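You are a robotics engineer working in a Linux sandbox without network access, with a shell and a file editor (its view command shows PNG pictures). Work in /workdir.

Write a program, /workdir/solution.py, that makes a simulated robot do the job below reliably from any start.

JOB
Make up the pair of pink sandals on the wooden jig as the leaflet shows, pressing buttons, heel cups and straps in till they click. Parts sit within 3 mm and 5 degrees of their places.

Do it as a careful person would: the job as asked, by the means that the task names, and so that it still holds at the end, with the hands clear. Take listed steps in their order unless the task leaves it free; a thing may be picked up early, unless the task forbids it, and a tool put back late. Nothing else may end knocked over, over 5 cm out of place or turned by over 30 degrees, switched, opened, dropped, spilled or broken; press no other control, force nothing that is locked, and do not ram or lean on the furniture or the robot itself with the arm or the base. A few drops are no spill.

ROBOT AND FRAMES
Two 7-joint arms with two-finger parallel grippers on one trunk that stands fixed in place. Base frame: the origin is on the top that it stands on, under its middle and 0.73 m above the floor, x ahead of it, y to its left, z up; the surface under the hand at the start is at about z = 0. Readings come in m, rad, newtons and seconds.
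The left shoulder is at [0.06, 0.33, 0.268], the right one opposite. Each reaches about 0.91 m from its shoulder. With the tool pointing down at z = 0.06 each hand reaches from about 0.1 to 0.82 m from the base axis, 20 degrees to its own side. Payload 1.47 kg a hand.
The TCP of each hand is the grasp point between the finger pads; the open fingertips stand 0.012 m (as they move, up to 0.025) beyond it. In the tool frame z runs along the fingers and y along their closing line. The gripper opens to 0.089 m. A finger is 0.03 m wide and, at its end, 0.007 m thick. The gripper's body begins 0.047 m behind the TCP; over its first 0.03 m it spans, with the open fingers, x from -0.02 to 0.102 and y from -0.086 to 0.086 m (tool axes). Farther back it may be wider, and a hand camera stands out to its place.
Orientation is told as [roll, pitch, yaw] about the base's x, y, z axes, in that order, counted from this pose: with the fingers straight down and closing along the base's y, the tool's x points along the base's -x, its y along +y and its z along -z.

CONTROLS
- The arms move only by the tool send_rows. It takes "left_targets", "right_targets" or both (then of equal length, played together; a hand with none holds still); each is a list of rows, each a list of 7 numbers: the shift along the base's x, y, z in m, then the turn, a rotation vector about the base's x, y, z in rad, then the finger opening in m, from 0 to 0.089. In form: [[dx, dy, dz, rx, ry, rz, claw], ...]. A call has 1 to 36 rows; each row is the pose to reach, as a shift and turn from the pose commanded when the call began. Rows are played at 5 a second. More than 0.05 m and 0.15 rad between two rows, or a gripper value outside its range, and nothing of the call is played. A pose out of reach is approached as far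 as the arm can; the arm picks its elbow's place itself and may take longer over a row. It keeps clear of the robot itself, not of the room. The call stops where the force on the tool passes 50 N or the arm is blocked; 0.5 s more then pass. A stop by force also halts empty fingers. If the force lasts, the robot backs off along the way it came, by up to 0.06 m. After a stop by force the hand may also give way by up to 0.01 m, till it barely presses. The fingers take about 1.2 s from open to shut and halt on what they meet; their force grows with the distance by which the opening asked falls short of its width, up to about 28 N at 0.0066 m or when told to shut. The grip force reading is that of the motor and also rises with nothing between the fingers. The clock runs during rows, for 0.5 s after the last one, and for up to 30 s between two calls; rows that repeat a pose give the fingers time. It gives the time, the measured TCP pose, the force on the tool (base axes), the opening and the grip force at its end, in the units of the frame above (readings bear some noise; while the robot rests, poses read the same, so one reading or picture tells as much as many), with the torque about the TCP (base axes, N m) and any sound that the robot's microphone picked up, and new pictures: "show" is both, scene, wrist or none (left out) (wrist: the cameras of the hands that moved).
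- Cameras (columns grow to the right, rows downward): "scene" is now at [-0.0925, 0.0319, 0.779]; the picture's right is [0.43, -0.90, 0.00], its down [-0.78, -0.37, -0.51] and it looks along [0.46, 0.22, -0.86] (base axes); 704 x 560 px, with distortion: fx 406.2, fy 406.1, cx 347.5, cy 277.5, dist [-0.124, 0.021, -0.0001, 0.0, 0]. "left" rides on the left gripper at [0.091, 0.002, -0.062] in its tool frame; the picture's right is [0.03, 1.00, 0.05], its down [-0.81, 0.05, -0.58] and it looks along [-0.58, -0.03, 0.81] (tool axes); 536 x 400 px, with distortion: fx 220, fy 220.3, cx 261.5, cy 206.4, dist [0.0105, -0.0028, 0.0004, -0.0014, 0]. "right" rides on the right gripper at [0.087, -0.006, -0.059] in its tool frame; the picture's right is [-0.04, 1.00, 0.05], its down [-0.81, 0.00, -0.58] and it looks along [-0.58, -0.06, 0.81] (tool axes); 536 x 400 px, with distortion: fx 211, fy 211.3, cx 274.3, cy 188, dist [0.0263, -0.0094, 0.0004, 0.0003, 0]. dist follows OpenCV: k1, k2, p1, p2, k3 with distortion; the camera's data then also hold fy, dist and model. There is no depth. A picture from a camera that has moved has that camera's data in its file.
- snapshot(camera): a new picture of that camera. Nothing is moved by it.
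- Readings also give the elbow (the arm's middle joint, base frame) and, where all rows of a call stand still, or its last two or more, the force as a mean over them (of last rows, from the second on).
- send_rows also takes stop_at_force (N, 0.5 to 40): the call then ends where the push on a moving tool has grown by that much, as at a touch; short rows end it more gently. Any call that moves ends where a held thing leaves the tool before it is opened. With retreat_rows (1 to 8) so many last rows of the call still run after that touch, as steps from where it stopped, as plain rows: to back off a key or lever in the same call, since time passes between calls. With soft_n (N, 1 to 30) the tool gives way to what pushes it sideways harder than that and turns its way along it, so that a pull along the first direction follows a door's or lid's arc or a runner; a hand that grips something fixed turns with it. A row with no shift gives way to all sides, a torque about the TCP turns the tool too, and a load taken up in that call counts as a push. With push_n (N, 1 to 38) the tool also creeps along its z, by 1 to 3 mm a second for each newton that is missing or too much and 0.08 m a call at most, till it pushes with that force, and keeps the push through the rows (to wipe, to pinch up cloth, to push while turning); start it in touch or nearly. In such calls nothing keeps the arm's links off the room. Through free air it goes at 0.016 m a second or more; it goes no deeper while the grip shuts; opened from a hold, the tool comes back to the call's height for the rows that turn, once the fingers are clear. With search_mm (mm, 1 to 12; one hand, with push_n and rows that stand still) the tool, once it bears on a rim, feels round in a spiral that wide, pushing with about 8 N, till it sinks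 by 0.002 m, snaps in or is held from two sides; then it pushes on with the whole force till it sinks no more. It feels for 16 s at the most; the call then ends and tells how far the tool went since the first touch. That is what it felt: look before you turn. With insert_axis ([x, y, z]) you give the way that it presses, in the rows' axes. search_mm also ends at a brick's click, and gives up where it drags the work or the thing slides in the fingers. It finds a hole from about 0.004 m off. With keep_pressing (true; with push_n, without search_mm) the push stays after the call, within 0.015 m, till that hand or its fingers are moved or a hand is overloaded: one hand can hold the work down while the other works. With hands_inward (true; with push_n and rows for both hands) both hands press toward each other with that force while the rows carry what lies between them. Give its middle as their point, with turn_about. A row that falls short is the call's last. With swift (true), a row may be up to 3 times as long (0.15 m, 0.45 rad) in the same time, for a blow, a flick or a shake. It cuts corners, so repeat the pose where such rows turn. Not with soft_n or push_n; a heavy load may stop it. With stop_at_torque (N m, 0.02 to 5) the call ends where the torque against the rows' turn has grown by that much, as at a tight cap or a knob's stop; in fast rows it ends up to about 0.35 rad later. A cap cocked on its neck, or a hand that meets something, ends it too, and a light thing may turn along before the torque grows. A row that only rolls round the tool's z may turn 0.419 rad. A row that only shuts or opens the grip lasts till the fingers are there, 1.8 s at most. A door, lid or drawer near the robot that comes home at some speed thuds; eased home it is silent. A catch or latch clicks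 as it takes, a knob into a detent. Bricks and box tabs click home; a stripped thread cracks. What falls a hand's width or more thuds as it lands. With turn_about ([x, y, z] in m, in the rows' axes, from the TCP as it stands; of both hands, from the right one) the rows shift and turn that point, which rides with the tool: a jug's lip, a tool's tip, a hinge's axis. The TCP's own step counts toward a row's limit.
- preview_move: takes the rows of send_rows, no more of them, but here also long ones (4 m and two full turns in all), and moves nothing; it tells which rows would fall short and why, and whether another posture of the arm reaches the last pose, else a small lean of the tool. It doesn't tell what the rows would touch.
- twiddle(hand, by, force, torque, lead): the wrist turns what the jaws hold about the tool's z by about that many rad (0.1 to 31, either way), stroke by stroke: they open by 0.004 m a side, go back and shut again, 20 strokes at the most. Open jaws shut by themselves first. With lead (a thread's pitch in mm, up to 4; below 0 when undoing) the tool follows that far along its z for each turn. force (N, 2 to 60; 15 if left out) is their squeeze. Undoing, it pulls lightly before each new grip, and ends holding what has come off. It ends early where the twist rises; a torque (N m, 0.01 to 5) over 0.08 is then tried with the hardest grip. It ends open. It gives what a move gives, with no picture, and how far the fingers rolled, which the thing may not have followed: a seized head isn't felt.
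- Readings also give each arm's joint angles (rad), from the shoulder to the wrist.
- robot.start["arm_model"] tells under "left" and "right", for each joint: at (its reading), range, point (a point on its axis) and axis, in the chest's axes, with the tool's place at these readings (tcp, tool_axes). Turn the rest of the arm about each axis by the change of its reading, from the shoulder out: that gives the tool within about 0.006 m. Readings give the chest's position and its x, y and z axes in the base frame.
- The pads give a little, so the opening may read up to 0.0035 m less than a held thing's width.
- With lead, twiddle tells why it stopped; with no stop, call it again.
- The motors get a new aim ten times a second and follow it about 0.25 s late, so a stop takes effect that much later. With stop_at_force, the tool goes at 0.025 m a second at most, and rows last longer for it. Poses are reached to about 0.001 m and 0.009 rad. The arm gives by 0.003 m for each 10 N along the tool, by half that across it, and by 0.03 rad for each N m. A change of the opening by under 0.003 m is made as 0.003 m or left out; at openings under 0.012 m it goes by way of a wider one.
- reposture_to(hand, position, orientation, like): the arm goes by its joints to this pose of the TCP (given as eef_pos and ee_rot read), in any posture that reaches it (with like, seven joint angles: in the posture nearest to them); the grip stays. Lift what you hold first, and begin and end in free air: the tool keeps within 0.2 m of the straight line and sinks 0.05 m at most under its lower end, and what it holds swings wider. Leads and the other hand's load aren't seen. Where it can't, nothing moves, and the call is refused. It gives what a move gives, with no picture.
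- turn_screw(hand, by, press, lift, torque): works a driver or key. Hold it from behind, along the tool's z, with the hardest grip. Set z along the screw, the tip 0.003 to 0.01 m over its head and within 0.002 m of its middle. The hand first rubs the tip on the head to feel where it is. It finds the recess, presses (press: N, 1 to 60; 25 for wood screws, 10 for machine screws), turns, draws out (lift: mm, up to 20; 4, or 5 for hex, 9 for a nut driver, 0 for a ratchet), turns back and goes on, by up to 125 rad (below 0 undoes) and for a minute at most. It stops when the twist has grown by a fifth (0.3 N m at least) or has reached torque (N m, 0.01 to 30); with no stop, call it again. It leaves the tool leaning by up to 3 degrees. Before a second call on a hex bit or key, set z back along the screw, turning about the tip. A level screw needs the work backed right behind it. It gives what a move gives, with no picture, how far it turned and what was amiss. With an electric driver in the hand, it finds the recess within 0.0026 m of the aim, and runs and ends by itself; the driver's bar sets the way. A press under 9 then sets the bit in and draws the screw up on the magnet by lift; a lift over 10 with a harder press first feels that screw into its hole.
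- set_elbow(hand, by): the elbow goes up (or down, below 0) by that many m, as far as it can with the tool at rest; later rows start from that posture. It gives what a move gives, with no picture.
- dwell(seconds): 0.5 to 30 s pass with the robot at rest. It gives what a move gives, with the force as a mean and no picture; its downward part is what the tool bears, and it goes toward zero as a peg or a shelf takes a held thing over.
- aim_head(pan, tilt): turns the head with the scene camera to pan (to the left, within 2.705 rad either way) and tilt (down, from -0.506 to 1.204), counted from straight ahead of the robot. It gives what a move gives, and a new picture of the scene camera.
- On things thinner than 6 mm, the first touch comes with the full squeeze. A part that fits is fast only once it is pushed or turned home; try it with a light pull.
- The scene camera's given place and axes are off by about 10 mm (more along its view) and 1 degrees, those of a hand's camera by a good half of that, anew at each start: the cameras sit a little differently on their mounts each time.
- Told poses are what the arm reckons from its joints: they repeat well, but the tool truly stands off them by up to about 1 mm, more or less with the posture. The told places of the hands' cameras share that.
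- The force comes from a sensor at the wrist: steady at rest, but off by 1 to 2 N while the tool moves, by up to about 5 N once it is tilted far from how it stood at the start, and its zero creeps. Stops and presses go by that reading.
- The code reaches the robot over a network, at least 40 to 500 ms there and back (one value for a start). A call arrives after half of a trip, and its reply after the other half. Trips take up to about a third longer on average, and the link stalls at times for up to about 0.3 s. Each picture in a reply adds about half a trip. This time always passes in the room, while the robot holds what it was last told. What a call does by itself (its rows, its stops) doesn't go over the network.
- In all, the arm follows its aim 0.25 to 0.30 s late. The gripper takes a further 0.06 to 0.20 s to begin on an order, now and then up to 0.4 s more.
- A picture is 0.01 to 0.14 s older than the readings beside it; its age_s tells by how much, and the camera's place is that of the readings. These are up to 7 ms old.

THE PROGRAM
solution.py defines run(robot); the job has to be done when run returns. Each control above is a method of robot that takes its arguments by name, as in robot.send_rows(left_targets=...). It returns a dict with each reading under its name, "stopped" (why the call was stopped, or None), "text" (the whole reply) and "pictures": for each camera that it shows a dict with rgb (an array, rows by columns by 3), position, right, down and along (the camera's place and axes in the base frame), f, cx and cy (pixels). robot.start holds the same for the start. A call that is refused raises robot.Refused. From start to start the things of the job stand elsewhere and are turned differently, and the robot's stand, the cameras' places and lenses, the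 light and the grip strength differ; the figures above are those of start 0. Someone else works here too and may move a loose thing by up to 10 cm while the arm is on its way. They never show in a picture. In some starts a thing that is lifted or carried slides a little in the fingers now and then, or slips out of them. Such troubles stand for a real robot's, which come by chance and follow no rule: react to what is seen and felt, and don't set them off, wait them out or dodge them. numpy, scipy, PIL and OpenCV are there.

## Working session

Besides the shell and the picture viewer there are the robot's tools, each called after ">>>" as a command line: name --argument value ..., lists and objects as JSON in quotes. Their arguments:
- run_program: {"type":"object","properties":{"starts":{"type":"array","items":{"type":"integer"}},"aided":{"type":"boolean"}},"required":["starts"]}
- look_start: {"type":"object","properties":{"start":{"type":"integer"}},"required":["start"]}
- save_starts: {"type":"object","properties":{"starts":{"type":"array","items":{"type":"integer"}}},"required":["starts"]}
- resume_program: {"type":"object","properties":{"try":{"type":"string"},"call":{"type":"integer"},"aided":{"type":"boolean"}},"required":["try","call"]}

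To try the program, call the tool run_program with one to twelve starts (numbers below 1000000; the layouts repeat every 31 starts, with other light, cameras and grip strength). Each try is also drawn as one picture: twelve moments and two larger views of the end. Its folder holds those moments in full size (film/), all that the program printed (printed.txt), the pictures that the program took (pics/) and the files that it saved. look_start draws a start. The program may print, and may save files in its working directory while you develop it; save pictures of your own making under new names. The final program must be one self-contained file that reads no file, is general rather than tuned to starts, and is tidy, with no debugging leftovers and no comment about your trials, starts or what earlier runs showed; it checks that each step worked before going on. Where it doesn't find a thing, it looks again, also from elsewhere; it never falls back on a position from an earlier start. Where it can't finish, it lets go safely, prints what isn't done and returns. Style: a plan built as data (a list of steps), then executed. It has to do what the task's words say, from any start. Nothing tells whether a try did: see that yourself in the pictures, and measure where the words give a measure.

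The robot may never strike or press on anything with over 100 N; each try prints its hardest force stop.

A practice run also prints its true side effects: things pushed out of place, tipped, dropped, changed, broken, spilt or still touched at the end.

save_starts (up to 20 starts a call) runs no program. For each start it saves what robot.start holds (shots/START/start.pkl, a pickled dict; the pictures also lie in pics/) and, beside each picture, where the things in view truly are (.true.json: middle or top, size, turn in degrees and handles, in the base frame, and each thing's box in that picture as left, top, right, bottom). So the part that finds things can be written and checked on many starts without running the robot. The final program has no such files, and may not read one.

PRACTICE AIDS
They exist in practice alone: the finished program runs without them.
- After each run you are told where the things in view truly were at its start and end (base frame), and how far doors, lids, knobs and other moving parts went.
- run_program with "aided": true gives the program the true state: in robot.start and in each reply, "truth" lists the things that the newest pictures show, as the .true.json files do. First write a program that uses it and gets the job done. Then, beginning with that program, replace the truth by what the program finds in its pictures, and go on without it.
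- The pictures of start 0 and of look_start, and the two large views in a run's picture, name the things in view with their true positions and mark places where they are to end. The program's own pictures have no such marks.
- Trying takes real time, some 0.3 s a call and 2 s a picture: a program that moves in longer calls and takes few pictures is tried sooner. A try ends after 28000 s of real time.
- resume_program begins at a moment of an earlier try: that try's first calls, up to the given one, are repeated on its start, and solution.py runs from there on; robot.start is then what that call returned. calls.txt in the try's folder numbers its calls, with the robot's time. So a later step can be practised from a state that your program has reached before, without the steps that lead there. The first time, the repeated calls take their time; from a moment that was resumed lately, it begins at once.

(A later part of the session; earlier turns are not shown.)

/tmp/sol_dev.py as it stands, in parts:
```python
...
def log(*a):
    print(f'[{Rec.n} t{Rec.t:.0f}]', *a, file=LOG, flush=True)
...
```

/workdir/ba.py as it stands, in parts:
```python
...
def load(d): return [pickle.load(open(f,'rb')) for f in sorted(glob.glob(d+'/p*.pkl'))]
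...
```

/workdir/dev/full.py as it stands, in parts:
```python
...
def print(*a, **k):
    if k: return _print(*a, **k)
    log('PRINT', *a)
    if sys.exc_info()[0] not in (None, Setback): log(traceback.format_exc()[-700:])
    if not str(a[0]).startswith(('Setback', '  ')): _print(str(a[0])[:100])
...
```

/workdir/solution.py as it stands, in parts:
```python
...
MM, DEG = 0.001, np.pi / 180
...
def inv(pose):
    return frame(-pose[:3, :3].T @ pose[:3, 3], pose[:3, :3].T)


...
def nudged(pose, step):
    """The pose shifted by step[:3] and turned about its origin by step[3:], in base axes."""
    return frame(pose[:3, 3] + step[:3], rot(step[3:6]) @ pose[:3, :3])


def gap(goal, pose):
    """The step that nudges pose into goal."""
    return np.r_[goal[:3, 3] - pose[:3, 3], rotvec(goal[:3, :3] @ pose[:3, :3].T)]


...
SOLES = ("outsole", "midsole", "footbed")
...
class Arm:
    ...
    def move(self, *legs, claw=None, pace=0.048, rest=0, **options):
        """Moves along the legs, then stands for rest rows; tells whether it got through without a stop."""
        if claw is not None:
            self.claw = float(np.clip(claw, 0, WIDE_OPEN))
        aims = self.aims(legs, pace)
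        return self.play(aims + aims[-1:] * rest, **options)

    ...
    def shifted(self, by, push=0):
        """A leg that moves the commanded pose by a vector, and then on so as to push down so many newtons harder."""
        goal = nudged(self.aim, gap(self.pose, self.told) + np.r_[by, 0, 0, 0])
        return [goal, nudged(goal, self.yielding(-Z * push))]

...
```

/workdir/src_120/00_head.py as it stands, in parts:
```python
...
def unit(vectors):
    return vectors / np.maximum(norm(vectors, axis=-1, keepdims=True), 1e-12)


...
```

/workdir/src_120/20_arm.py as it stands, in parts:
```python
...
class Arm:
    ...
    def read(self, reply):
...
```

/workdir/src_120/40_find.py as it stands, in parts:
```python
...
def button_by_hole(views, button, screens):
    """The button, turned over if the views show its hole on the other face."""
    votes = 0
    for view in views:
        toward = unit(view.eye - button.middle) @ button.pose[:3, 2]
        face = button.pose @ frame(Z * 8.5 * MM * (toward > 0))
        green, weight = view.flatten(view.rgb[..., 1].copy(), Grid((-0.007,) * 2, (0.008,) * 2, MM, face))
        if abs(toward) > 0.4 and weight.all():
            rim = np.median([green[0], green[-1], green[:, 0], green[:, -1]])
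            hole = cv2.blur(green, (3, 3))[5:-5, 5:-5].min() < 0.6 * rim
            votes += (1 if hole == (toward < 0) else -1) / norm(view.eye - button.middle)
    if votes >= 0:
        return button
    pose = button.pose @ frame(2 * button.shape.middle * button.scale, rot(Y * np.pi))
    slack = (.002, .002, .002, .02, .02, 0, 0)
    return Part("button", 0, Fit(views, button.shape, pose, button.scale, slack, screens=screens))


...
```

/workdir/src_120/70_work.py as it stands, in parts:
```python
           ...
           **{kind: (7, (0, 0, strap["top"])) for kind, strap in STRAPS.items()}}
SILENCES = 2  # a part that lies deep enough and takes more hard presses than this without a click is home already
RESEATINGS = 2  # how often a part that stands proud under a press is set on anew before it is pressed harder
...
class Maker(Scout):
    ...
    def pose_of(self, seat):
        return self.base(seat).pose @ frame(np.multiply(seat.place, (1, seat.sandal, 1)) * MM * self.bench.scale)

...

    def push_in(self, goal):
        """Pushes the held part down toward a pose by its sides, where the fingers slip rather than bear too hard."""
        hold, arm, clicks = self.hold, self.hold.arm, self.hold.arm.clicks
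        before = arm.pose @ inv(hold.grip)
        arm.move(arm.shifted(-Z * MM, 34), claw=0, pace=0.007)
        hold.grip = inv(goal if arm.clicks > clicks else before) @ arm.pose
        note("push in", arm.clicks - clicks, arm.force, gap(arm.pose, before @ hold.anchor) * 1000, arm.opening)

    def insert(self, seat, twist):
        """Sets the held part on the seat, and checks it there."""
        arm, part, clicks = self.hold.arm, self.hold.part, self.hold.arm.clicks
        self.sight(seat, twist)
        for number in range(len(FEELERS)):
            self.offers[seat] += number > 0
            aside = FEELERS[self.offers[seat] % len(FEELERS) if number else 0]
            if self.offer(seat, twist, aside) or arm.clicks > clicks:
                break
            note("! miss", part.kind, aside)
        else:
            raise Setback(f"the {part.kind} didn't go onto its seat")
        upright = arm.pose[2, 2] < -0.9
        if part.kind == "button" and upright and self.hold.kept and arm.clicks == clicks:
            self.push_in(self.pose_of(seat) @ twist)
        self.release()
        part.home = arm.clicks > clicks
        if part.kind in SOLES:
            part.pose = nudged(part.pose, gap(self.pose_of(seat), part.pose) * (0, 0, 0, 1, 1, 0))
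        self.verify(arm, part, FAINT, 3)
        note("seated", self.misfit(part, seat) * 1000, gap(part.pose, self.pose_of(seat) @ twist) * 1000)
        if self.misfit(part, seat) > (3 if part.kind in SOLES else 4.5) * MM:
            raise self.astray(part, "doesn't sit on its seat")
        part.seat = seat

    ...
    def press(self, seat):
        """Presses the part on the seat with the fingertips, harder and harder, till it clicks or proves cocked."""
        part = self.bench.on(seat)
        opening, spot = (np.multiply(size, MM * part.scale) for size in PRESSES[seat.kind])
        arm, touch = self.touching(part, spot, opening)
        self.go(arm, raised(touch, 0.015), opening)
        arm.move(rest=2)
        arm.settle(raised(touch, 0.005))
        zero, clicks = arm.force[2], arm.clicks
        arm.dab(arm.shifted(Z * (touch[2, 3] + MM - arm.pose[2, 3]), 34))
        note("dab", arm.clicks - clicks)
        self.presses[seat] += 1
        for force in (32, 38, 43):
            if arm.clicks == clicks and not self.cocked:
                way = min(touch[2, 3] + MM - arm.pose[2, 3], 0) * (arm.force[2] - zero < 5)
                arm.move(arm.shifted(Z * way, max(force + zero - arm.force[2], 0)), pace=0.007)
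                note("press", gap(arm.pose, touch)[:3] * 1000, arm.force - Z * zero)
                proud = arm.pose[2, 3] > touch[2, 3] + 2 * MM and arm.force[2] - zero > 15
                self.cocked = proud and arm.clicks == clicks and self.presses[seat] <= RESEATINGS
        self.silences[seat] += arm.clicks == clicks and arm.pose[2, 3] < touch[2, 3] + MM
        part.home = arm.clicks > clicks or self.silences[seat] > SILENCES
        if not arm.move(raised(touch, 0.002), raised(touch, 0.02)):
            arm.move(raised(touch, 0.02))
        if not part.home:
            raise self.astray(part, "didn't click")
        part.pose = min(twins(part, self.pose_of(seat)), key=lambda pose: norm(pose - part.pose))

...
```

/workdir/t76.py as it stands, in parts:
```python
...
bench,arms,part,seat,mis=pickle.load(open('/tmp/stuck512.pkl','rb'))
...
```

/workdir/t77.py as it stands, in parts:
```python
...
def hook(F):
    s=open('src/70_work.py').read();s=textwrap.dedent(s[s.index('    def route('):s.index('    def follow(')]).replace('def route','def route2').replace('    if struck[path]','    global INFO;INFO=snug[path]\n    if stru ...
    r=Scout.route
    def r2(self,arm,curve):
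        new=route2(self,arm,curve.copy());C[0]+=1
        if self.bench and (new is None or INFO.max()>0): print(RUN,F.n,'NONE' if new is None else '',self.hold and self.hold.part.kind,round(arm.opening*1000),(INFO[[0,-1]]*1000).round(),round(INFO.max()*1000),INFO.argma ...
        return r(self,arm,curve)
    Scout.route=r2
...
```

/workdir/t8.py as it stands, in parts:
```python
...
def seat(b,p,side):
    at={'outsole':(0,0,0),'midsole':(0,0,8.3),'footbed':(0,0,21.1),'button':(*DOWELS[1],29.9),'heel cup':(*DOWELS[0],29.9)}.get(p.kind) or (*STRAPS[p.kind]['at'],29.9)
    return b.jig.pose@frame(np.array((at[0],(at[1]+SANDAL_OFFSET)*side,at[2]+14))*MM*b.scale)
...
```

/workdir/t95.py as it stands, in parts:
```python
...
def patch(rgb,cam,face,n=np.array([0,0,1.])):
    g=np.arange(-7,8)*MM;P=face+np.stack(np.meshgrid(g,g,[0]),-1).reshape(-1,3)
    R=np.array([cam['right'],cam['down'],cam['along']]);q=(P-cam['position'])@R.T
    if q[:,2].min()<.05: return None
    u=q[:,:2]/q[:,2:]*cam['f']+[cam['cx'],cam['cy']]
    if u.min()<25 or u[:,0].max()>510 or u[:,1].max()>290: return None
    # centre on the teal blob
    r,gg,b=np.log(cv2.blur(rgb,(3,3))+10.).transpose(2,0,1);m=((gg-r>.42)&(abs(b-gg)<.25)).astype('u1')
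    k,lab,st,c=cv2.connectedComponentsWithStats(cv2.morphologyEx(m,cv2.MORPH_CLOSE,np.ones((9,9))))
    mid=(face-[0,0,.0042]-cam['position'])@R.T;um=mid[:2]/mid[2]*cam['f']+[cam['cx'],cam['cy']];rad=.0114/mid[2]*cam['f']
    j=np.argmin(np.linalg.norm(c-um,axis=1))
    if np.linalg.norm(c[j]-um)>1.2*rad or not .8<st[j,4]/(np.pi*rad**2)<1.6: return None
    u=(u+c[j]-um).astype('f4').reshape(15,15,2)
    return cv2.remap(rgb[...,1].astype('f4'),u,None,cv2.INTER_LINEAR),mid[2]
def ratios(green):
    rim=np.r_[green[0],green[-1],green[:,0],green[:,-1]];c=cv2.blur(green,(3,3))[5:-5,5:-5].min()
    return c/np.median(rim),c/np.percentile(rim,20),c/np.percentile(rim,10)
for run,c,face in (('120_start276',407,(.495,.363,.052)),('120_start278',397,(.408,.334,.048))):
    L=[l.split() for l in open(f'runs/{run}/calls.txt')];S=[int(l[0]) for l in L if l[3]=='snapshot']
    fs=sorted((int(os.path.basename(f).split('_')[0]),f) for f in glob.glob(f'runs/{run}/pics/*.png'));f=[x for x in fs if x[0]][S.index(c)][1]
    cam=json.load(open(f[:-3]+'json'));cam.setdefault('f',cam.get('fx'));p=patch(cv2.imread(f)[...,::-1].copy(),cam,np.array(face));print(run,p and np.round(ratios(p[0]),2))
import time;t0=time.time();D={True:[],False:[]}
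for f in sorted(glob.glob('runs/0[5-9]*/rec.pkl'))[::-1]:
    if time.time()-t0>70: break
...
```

```bash
cd /workdir && for r in 024_start99 032_start103 034_start109 052_start155 052_start158 055_start174; do echo $r $(ls runs/$r/pics 2>/dev/null | wc -l) $(ls runs/$r/pics 2>/dev/null| grep -c true); grep -B1 "button.*vs truth.* 1[78][0-9]$" runs/$r/log.txt | cut -c1-150 | head -3; done
```

```text
024_start99 0 0
[443 t548] transfer button right False 8.755 [0.38 0.17 0.  ] [0.37 0.19 0.01] 0.023 61.078 30.0
[448 t562] confirm button 0.945 47 [-0.12  1.52 -0.01 -0.28 -0.01  0.  ] vs truth [ 0.09  1.4  -1.27] 180
032_start103 0 0
[421 t544] set -0.991 [ 0.98  1.06 33.66 -0.99 -5.09  2.23] [-2.3 -0.5 -0.3]
[425 t548] confirm button 0.356 34 [ 0.49  2.33  0.01 -0.27 -0.2   0.  ] vs truth [-7.39  2.64  0.39] 180
--
034_start109 0 0
[340 t478] transfer button left False 8.23 [0.36 0.46 0.  ] [0.35 0.06 0.01] 0.022 60.392 30.0
[343 t485] confirm button 0.92 46 [0.23 0.22 0.02 0.07 0.02 0.  ] vs truth [ 0.33  0.72 -0.96] 180
052_start155 0 0
[323 t472] route 0.142 None 0.0
[325 t482] confirm button 0.789 53 [ 0.6   0.72  0.04  0.15  0.28 -0.  ] vs truth [0.46 0.87 0.18] 180
052_start158 0 0
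[370 t441] route 0.144 None 0.0
[372 t449] confirm button 0.96 49 [ 0.47 -0.01  0.03  0.12  0.11  0.  ] vs truth [0.64 0.18 0.05] 180
055_start174 0 0
[498 t624] route 0.32 None 0.009
[502 t636] confirm button 0.975 46 [-0.12  0.1   0.03 -0.    0.02  0.  ] vs truth [0.24 0.06 0.54] 180
```

```bash
cd /workdir && cat > t96.py <<'E'
exec(open('t95.py').read().split("for run,c,face")[0])
out=[]
for run in '098_start264 098_start265 098_start260 105_start266 106_start267 106_start273 120_start284 120_start285 106_start274 106_start275 106_start294 120_start280'.split():
    fs=sorted(glob.glob(f'runs/{run}/pics/*.png'),key=lambda f:int(os.path.basename(f).split('_')[0]))
    for f in fs[len(fs)//4:]:
        if 'scene' in f: continue
        rgb=cv2.imread(f)[...,::-1].copy();cam=json.load(open(f[:-3]+'json'));cam.setdefault('f',cam.get('fx'))
        r,gg,b=np.log(cv2.blur(rgb,(3,3))+np.float32(10)).transpose(2,0,1);m=((gg-r>.42)&(abs(b-gg)<.25)).astype('u1')
        k,lab,st,c=cv2.connectedComponentsWithStats(cv2.morphologyEx(m,cv2.MORPH_CLOSE,np.ones((9,9))))
        for j in range(1,k):
            if not 110<st[j,4]<2000: continue
            x,y=c[j].astype(int)
            if rgb[max(y-4,0):y+3,max(x-3,0):x+4,1].min()>.8*np.median(rgb[lab==j][:,1]): continue
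            d=unit(np.r_[(c[j]-[cam['cx'],cam['cy']])/cam['f'],1]@np.array([cam['right'],cam['down'],cam['along']]))
            if d[2]>-.4: continue
            P=cam['position']+d*(-cam['position'][2]/d[2]);p=patch(rgb,cam,P+[0,0,.0042])
            if p and ratios(p[0])[0]<.7: out.append((ratios(p[0]),p[1],p[0],run[-3:]))
out.sort(key=lambda o:o[0][2]);print(len(out));ims=[]
for r,d,g,run in out[::len(out)//36+1]:
    im=cv2.cvtColor(cv2.resize((g/g.max()*255).astype('u1'),(105,105),interpolation=cv2.INTER_NEAREST),cv2.COLOR_GRAY2BGR)
    im=cv2.copyMakeBorder(im,30,0,0,5,0);cv2.putText(im,f'{r[0]:.2f} {r[2]:.2f}',(2,12),0,.45,(0,255,255),1);cv2.putText(im,f'{run} {d:.2f}m',(2,26),0,.45,(0,255,255),1);ims.append(im)
ims+=[ims[0]*0]*(-len(ims)%9);cv2.imwrite('v/a.png',np.vstack([np.hstack(ims[i:i+9]) for i in range(0,len(ims),9)]))
E
time python t96.py
```

```text
5
real	0m19.195s
user	0m17.267s
sys	0m1.709s
```

View /workdir/v/a.png

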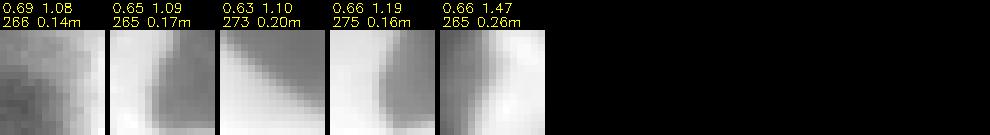

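```bash
cd /workdir && sed "s#runs/0\[5-9\]\*/rec.pkl#runs/033*/rec.pkl#" t95.py > t97.py && python t97.py | tail -6; grep -n "def press" -A32 src/70_work.py | grep -n "note"; python - <<'E'
p='src/40_find.py';s=open(p).read()
old='''            rim = np.median([green[0], green[-1], green[:, 0], green[:, -1]])
            hole = cv2.blur(green, (3, 3))[5:-5, 5:-5].min() < 0.6 * rim
'''
new='''            rim = np.percentile([green[0], green[-1], green[:, 0], green[:, -1]], (50, 10))
            hole = cv2.blur(green, (3, 3))[5:-5, 5:-5].min() < min(rim * (0.6, 0.85))  # a shadow darkens the rim, too
'''
assert old in s;open(p,'w').write(s.replace(old,new))
p='src/70_work.py';s=open(p).read()
def rep(a,b):
    global s
    assert s.count(a)==1,a;s=s.replace(a,b)
a=s.index('    def push_in');b=s.index('    def insert')
s=s[:a]+'''    def push_in(self):
        """Pushes the held part down by its sides, where the fingers slip rather than bear too hard."""
        hold, arm = self.hold, self.hold.arm
        pose = arm.pose @ inv(hold.grip)
        arm.move(arm.shifted(-Z * MM, PUSH), claw=0, pace=0.007)
        hold.grip = inv(pose) @ arm.pose

'''+s[b:]
rep('self.push_in(self.pose_of(seat) @ twist)','self.push_in()')
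rep('''"""Sets the held part on the seat, and checks it there."""''','''"""Sets the held part on the seat and, unless it clicks home at once, checks it there."""''')
rep('''        part.home = arm.clicks > clicks
        if part.kind in SOLES:
            part.pose = nudged(part.pose, gap(self.pose_of(seat), part.pose) * (0, 0, 0, 1, 1, 0))
''','''        if part.kind in SOLES:
            part.pose = nudged(part.pose, gap(self.pose_of(seat), part.pose) * (0, 0, 0, 1, 1, 0))
        elif arm.clicks > clicks:
            part.pose, part.seat, part.home = self.pose_of(seat) @ twist, seat, True
            return
''')
rep('''SILENCES = 2 ''','''PUSH = 34  # the force, in N, with which a part is first pressed
SILENCES = 2 ''')
rep('''arm.pose[2, 3]), 34))
        self.presses[seat] += 1''' if '''arm.pose[2, 3]), 34))
        self.presses[seat] += 1''' in s else 'arm.pose[2, 3]), 34))', '''arm.pose[2, 3]), PUSH + 4 * min(self.presses[seat], 2)))'''+('''
        self.presses[seat] += 1''' if '''arm.pose[2, 3]), 34))
        self.presses[seat] += 1''' in s else ''))
rep('''        for force in (32, 38, 43):
''','''        domed = seat.kind == "button"  # fingertips that stay loaded on a dome can jolt, so it is only dabbed
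        for force in () if domed else (32, 38, 43):
''')
rep('arm.clicks == clicks and arm.pose[2, 3] < touch[2, 3] + MM','arm.clicks == clicks and (domed or arm.pose[2, 3] < touch[2, 3] + MM)')
open(p,'w').write(s)
E
python build.py && diff final_120.py solution.py; awk 'length>120' solution.py | wc -l; grep -n "\.home\b" solution.py
```

```text
120_start276 [0.59 1.02 1.06]
120_start278 [0.59 1.13 1.15]
11:471-        note("dab", arm.clicks - clicks)
17:477-                note("press", gap(arm.pose, touch)[:3] * 1000, arm.force - Z * zero)
2238 lines
names ok True
1092,1093c1092,1093
<             rim = np.median([green[0], green[-1], green[:, 0], green[:, -1]])
<             hole = cv2.blur(green, (3, 3))[5:-5, 5:-5].min() < 0.6 * rim
---
>             rim = np.percentile([green[0], green[-1], green[:, 0], green[:, -1]], (50, 10))
>             hole = cv2.blur(green, (3, 3))[5:-5, 5:-5].min() < min(rim * (0.6, 0.85))  # a shadow darkens the rim, too
1813a1814
> PUSH = 34  # the force, in N, with which a part is first pressed
1995,2000c1996,2001
<     def push_in(self, goal):
<         """Pushes the held part down toward a pose by its sides, where the fingers slip rather than bear too hard."""
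<         hold, arm, clicks = self.hold, self.hold.arm, self.hold.arm.clicks
<         before = arm.pose @ inv(hold.grip)
<         arm.move(arm.shifted(-Z * MM, 34), claw=0, pace=0.007)
<         hold.grip = inv(goal if arm.clicks > clicks else before) @ arm.pose
---
>     def push_in(self):
>         """Pushes the held part down by its sides, where the fingers slip rather than bear too hard."""
>         hold, arm = self.hold, self.hold.arm
>         pose = arm.pose @ inv(hold.grip)
>         arm.move(arm.shifted(-Z * MM, PUSH), claw=0, pace=0.007)
>         hold.grip = inv(pose) @ arm.pose
2003c2004
<         """Sets the held part on the seat, and checks it there."""
---
>         """Sets the held part on the seat and, unless it clicks home at once, checks it there."""
2015c2016
<             self.push_in(self.pose_of(seat) @ twist)
---
>             self.push_in()
2017d2017
<         part.home = arm.clicks > clicks
2019a2020,2022
>         elif arm.clicks > clicks:
>             part.pose, part.seat, part.home = self.pose_of(seat) @ twist, seat, True
>             return
2046c2049
<         arm.dab(arm.shifted(Z * (touch[2, 3] + MM - arm.pose[2, 3]), 34))
---
>         arm.dab(arm.shifted(Z * (touch[2, 3] + MM - arm.pose[2, 3]), PUSH + 4 * min(self.presses[seat], 2)))
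2048c2051,2052
<         for force in (32, 38, 43):
---
>         domed = seat.kind == "button"  # fingertips that stay loaded on a dome can jolt, so it is only dabbed
>         for force in () if domed else (32, 38, 43):
2054c2058
<         self.silences[seat] += arm.clicks == clicks and arm.pose[2, 3] < touch[2, 3] + MM
---
>         self.silences[seat] += arm.clicks == clicks and (domed or arm.pose[2, 3] < touch[2, 3] + MM)
0
337:        self.home = chest @ frame(model["tcp"], rot(rotvec(np.array(model["tool_axes"]).T)))
367:        tool = frame(shift, turn) @ self.home
927:        self.seat, self.home = None, False
2021:            part.pose, part.seat, part.home = self.pose_of(seat) @ twist, seat, True
2059:        part.home = arm.clicks > clicks or self.silences[seat] > SILENCES
2062:        if not part.home:
2143:            if self.pops > heard and part.home and part.kind in PRESSES:
2146:                    part.home, self.silences[part.seat] = False, SILENCES
2153:        self.bench.on(seat).home = True
2211:            if step.seat not in parts or (step.action != "place" and not parts[step.seat].home)]
```

```bash
cd /workdir && cp solution.py final_121.py && cp -r src src_121 && wc -l solution.py && python -c "import ast;ast.parse(open('solution.py').read());print('ok')" && diff final_120.py solution.py
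```

```text
2238 solution.py
ok
1092,1093c1092,1093
<             rim = np.median([green[0], green[-1], green[:, 0], green[:, -1]])
<             hole = cv2.blur(green, (3, 3))[5:-5, 5:-5].min() < 0.6 * rim
---
>             rim = np.percentile([green[0], green[-1], green[:, 0], green[:, -1]], (50, 10))
>             hole = cv2.blur(green, (3, 3))[5:-5, 5:-5].min() < min(rim * (0.6, 0.85))  # a shadow darkens the rim, too
1813a1814
> PUSH = 34  # the force, in N, with which a part is first pressed
1995,2000c1996,2001
<     def push_in(self, goal):
<         """Pushes the held part down toward a pose by its sides, where the fingers slip rather than bear too hard."""
<         hold, arm, clicks = self.hold, self.hold.arm, self.hold.arm.clicks
<         before = arm.pose @ inv(hold.grip)
<         arm.move(arm.shifted(-Z * MM, 34), claw=0, pace=0.007)
<         hold.grip = inv(goal if arm.clicks > clicks else before) @ arm.pose
---
>     def push_in(self):
>         """Pushes the held part down by its sides, where the fingers slip rather than bear too hard."""
>         hold, arm = self.hold, self.hold.arm
>         pose = arm.pose @ inv(hold.grip)
>         arm.move(arm.shifted(-Z * MM, PUSH), claw=0, pace=0.007)
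>         hold.grip = inv(pose) @ arm.pose
2003c2004
<         """Sets the held part on the seat, and checks it there."""
---
>         """Sets the held part on the seat and, unless it clicks home at once, checks it there."""
2015c2016
<             self.push_in(self.pose_of(seat) @ twist)
---
>             self.push_in()
2017d2017
<         part.home = arm.clicks > clicks
2019a2020,2022
>         elif arm.clicks > clicks:
>             part.pose, part.seat, part.home = self.pose_of(seat) @ twist, seat, True
>             return
2046c2049
<         arm.dab(arm.shifted(Z * (touch[2, 3] + MM - arm.pose[2, 3]), 34))
---
>         arm.dab(arm.shifted(Z * (touch[2, 3] + MM - arm.pose[2, 3]), PUSH + 4 * min(self.presses[seat], 2)))
2048c2051,2052
<         for force in (32, 38, 43):
---
>         domed = seat.kind == "button"  # fingertips that stay loaded on a dome can jolt, so it is only dabbed
>         for force in () if domed else (32, 38, 43):
2054c2058
<         self.silences[seat] += arm.clicks == clicks and arm.pose[2, 3] < touch[2, 3] + MM
---
>         self.silences[seat] += arm.clicks == clicks and (domed or arm.pose[2, 3] < touch[2, 3] + MM)
```

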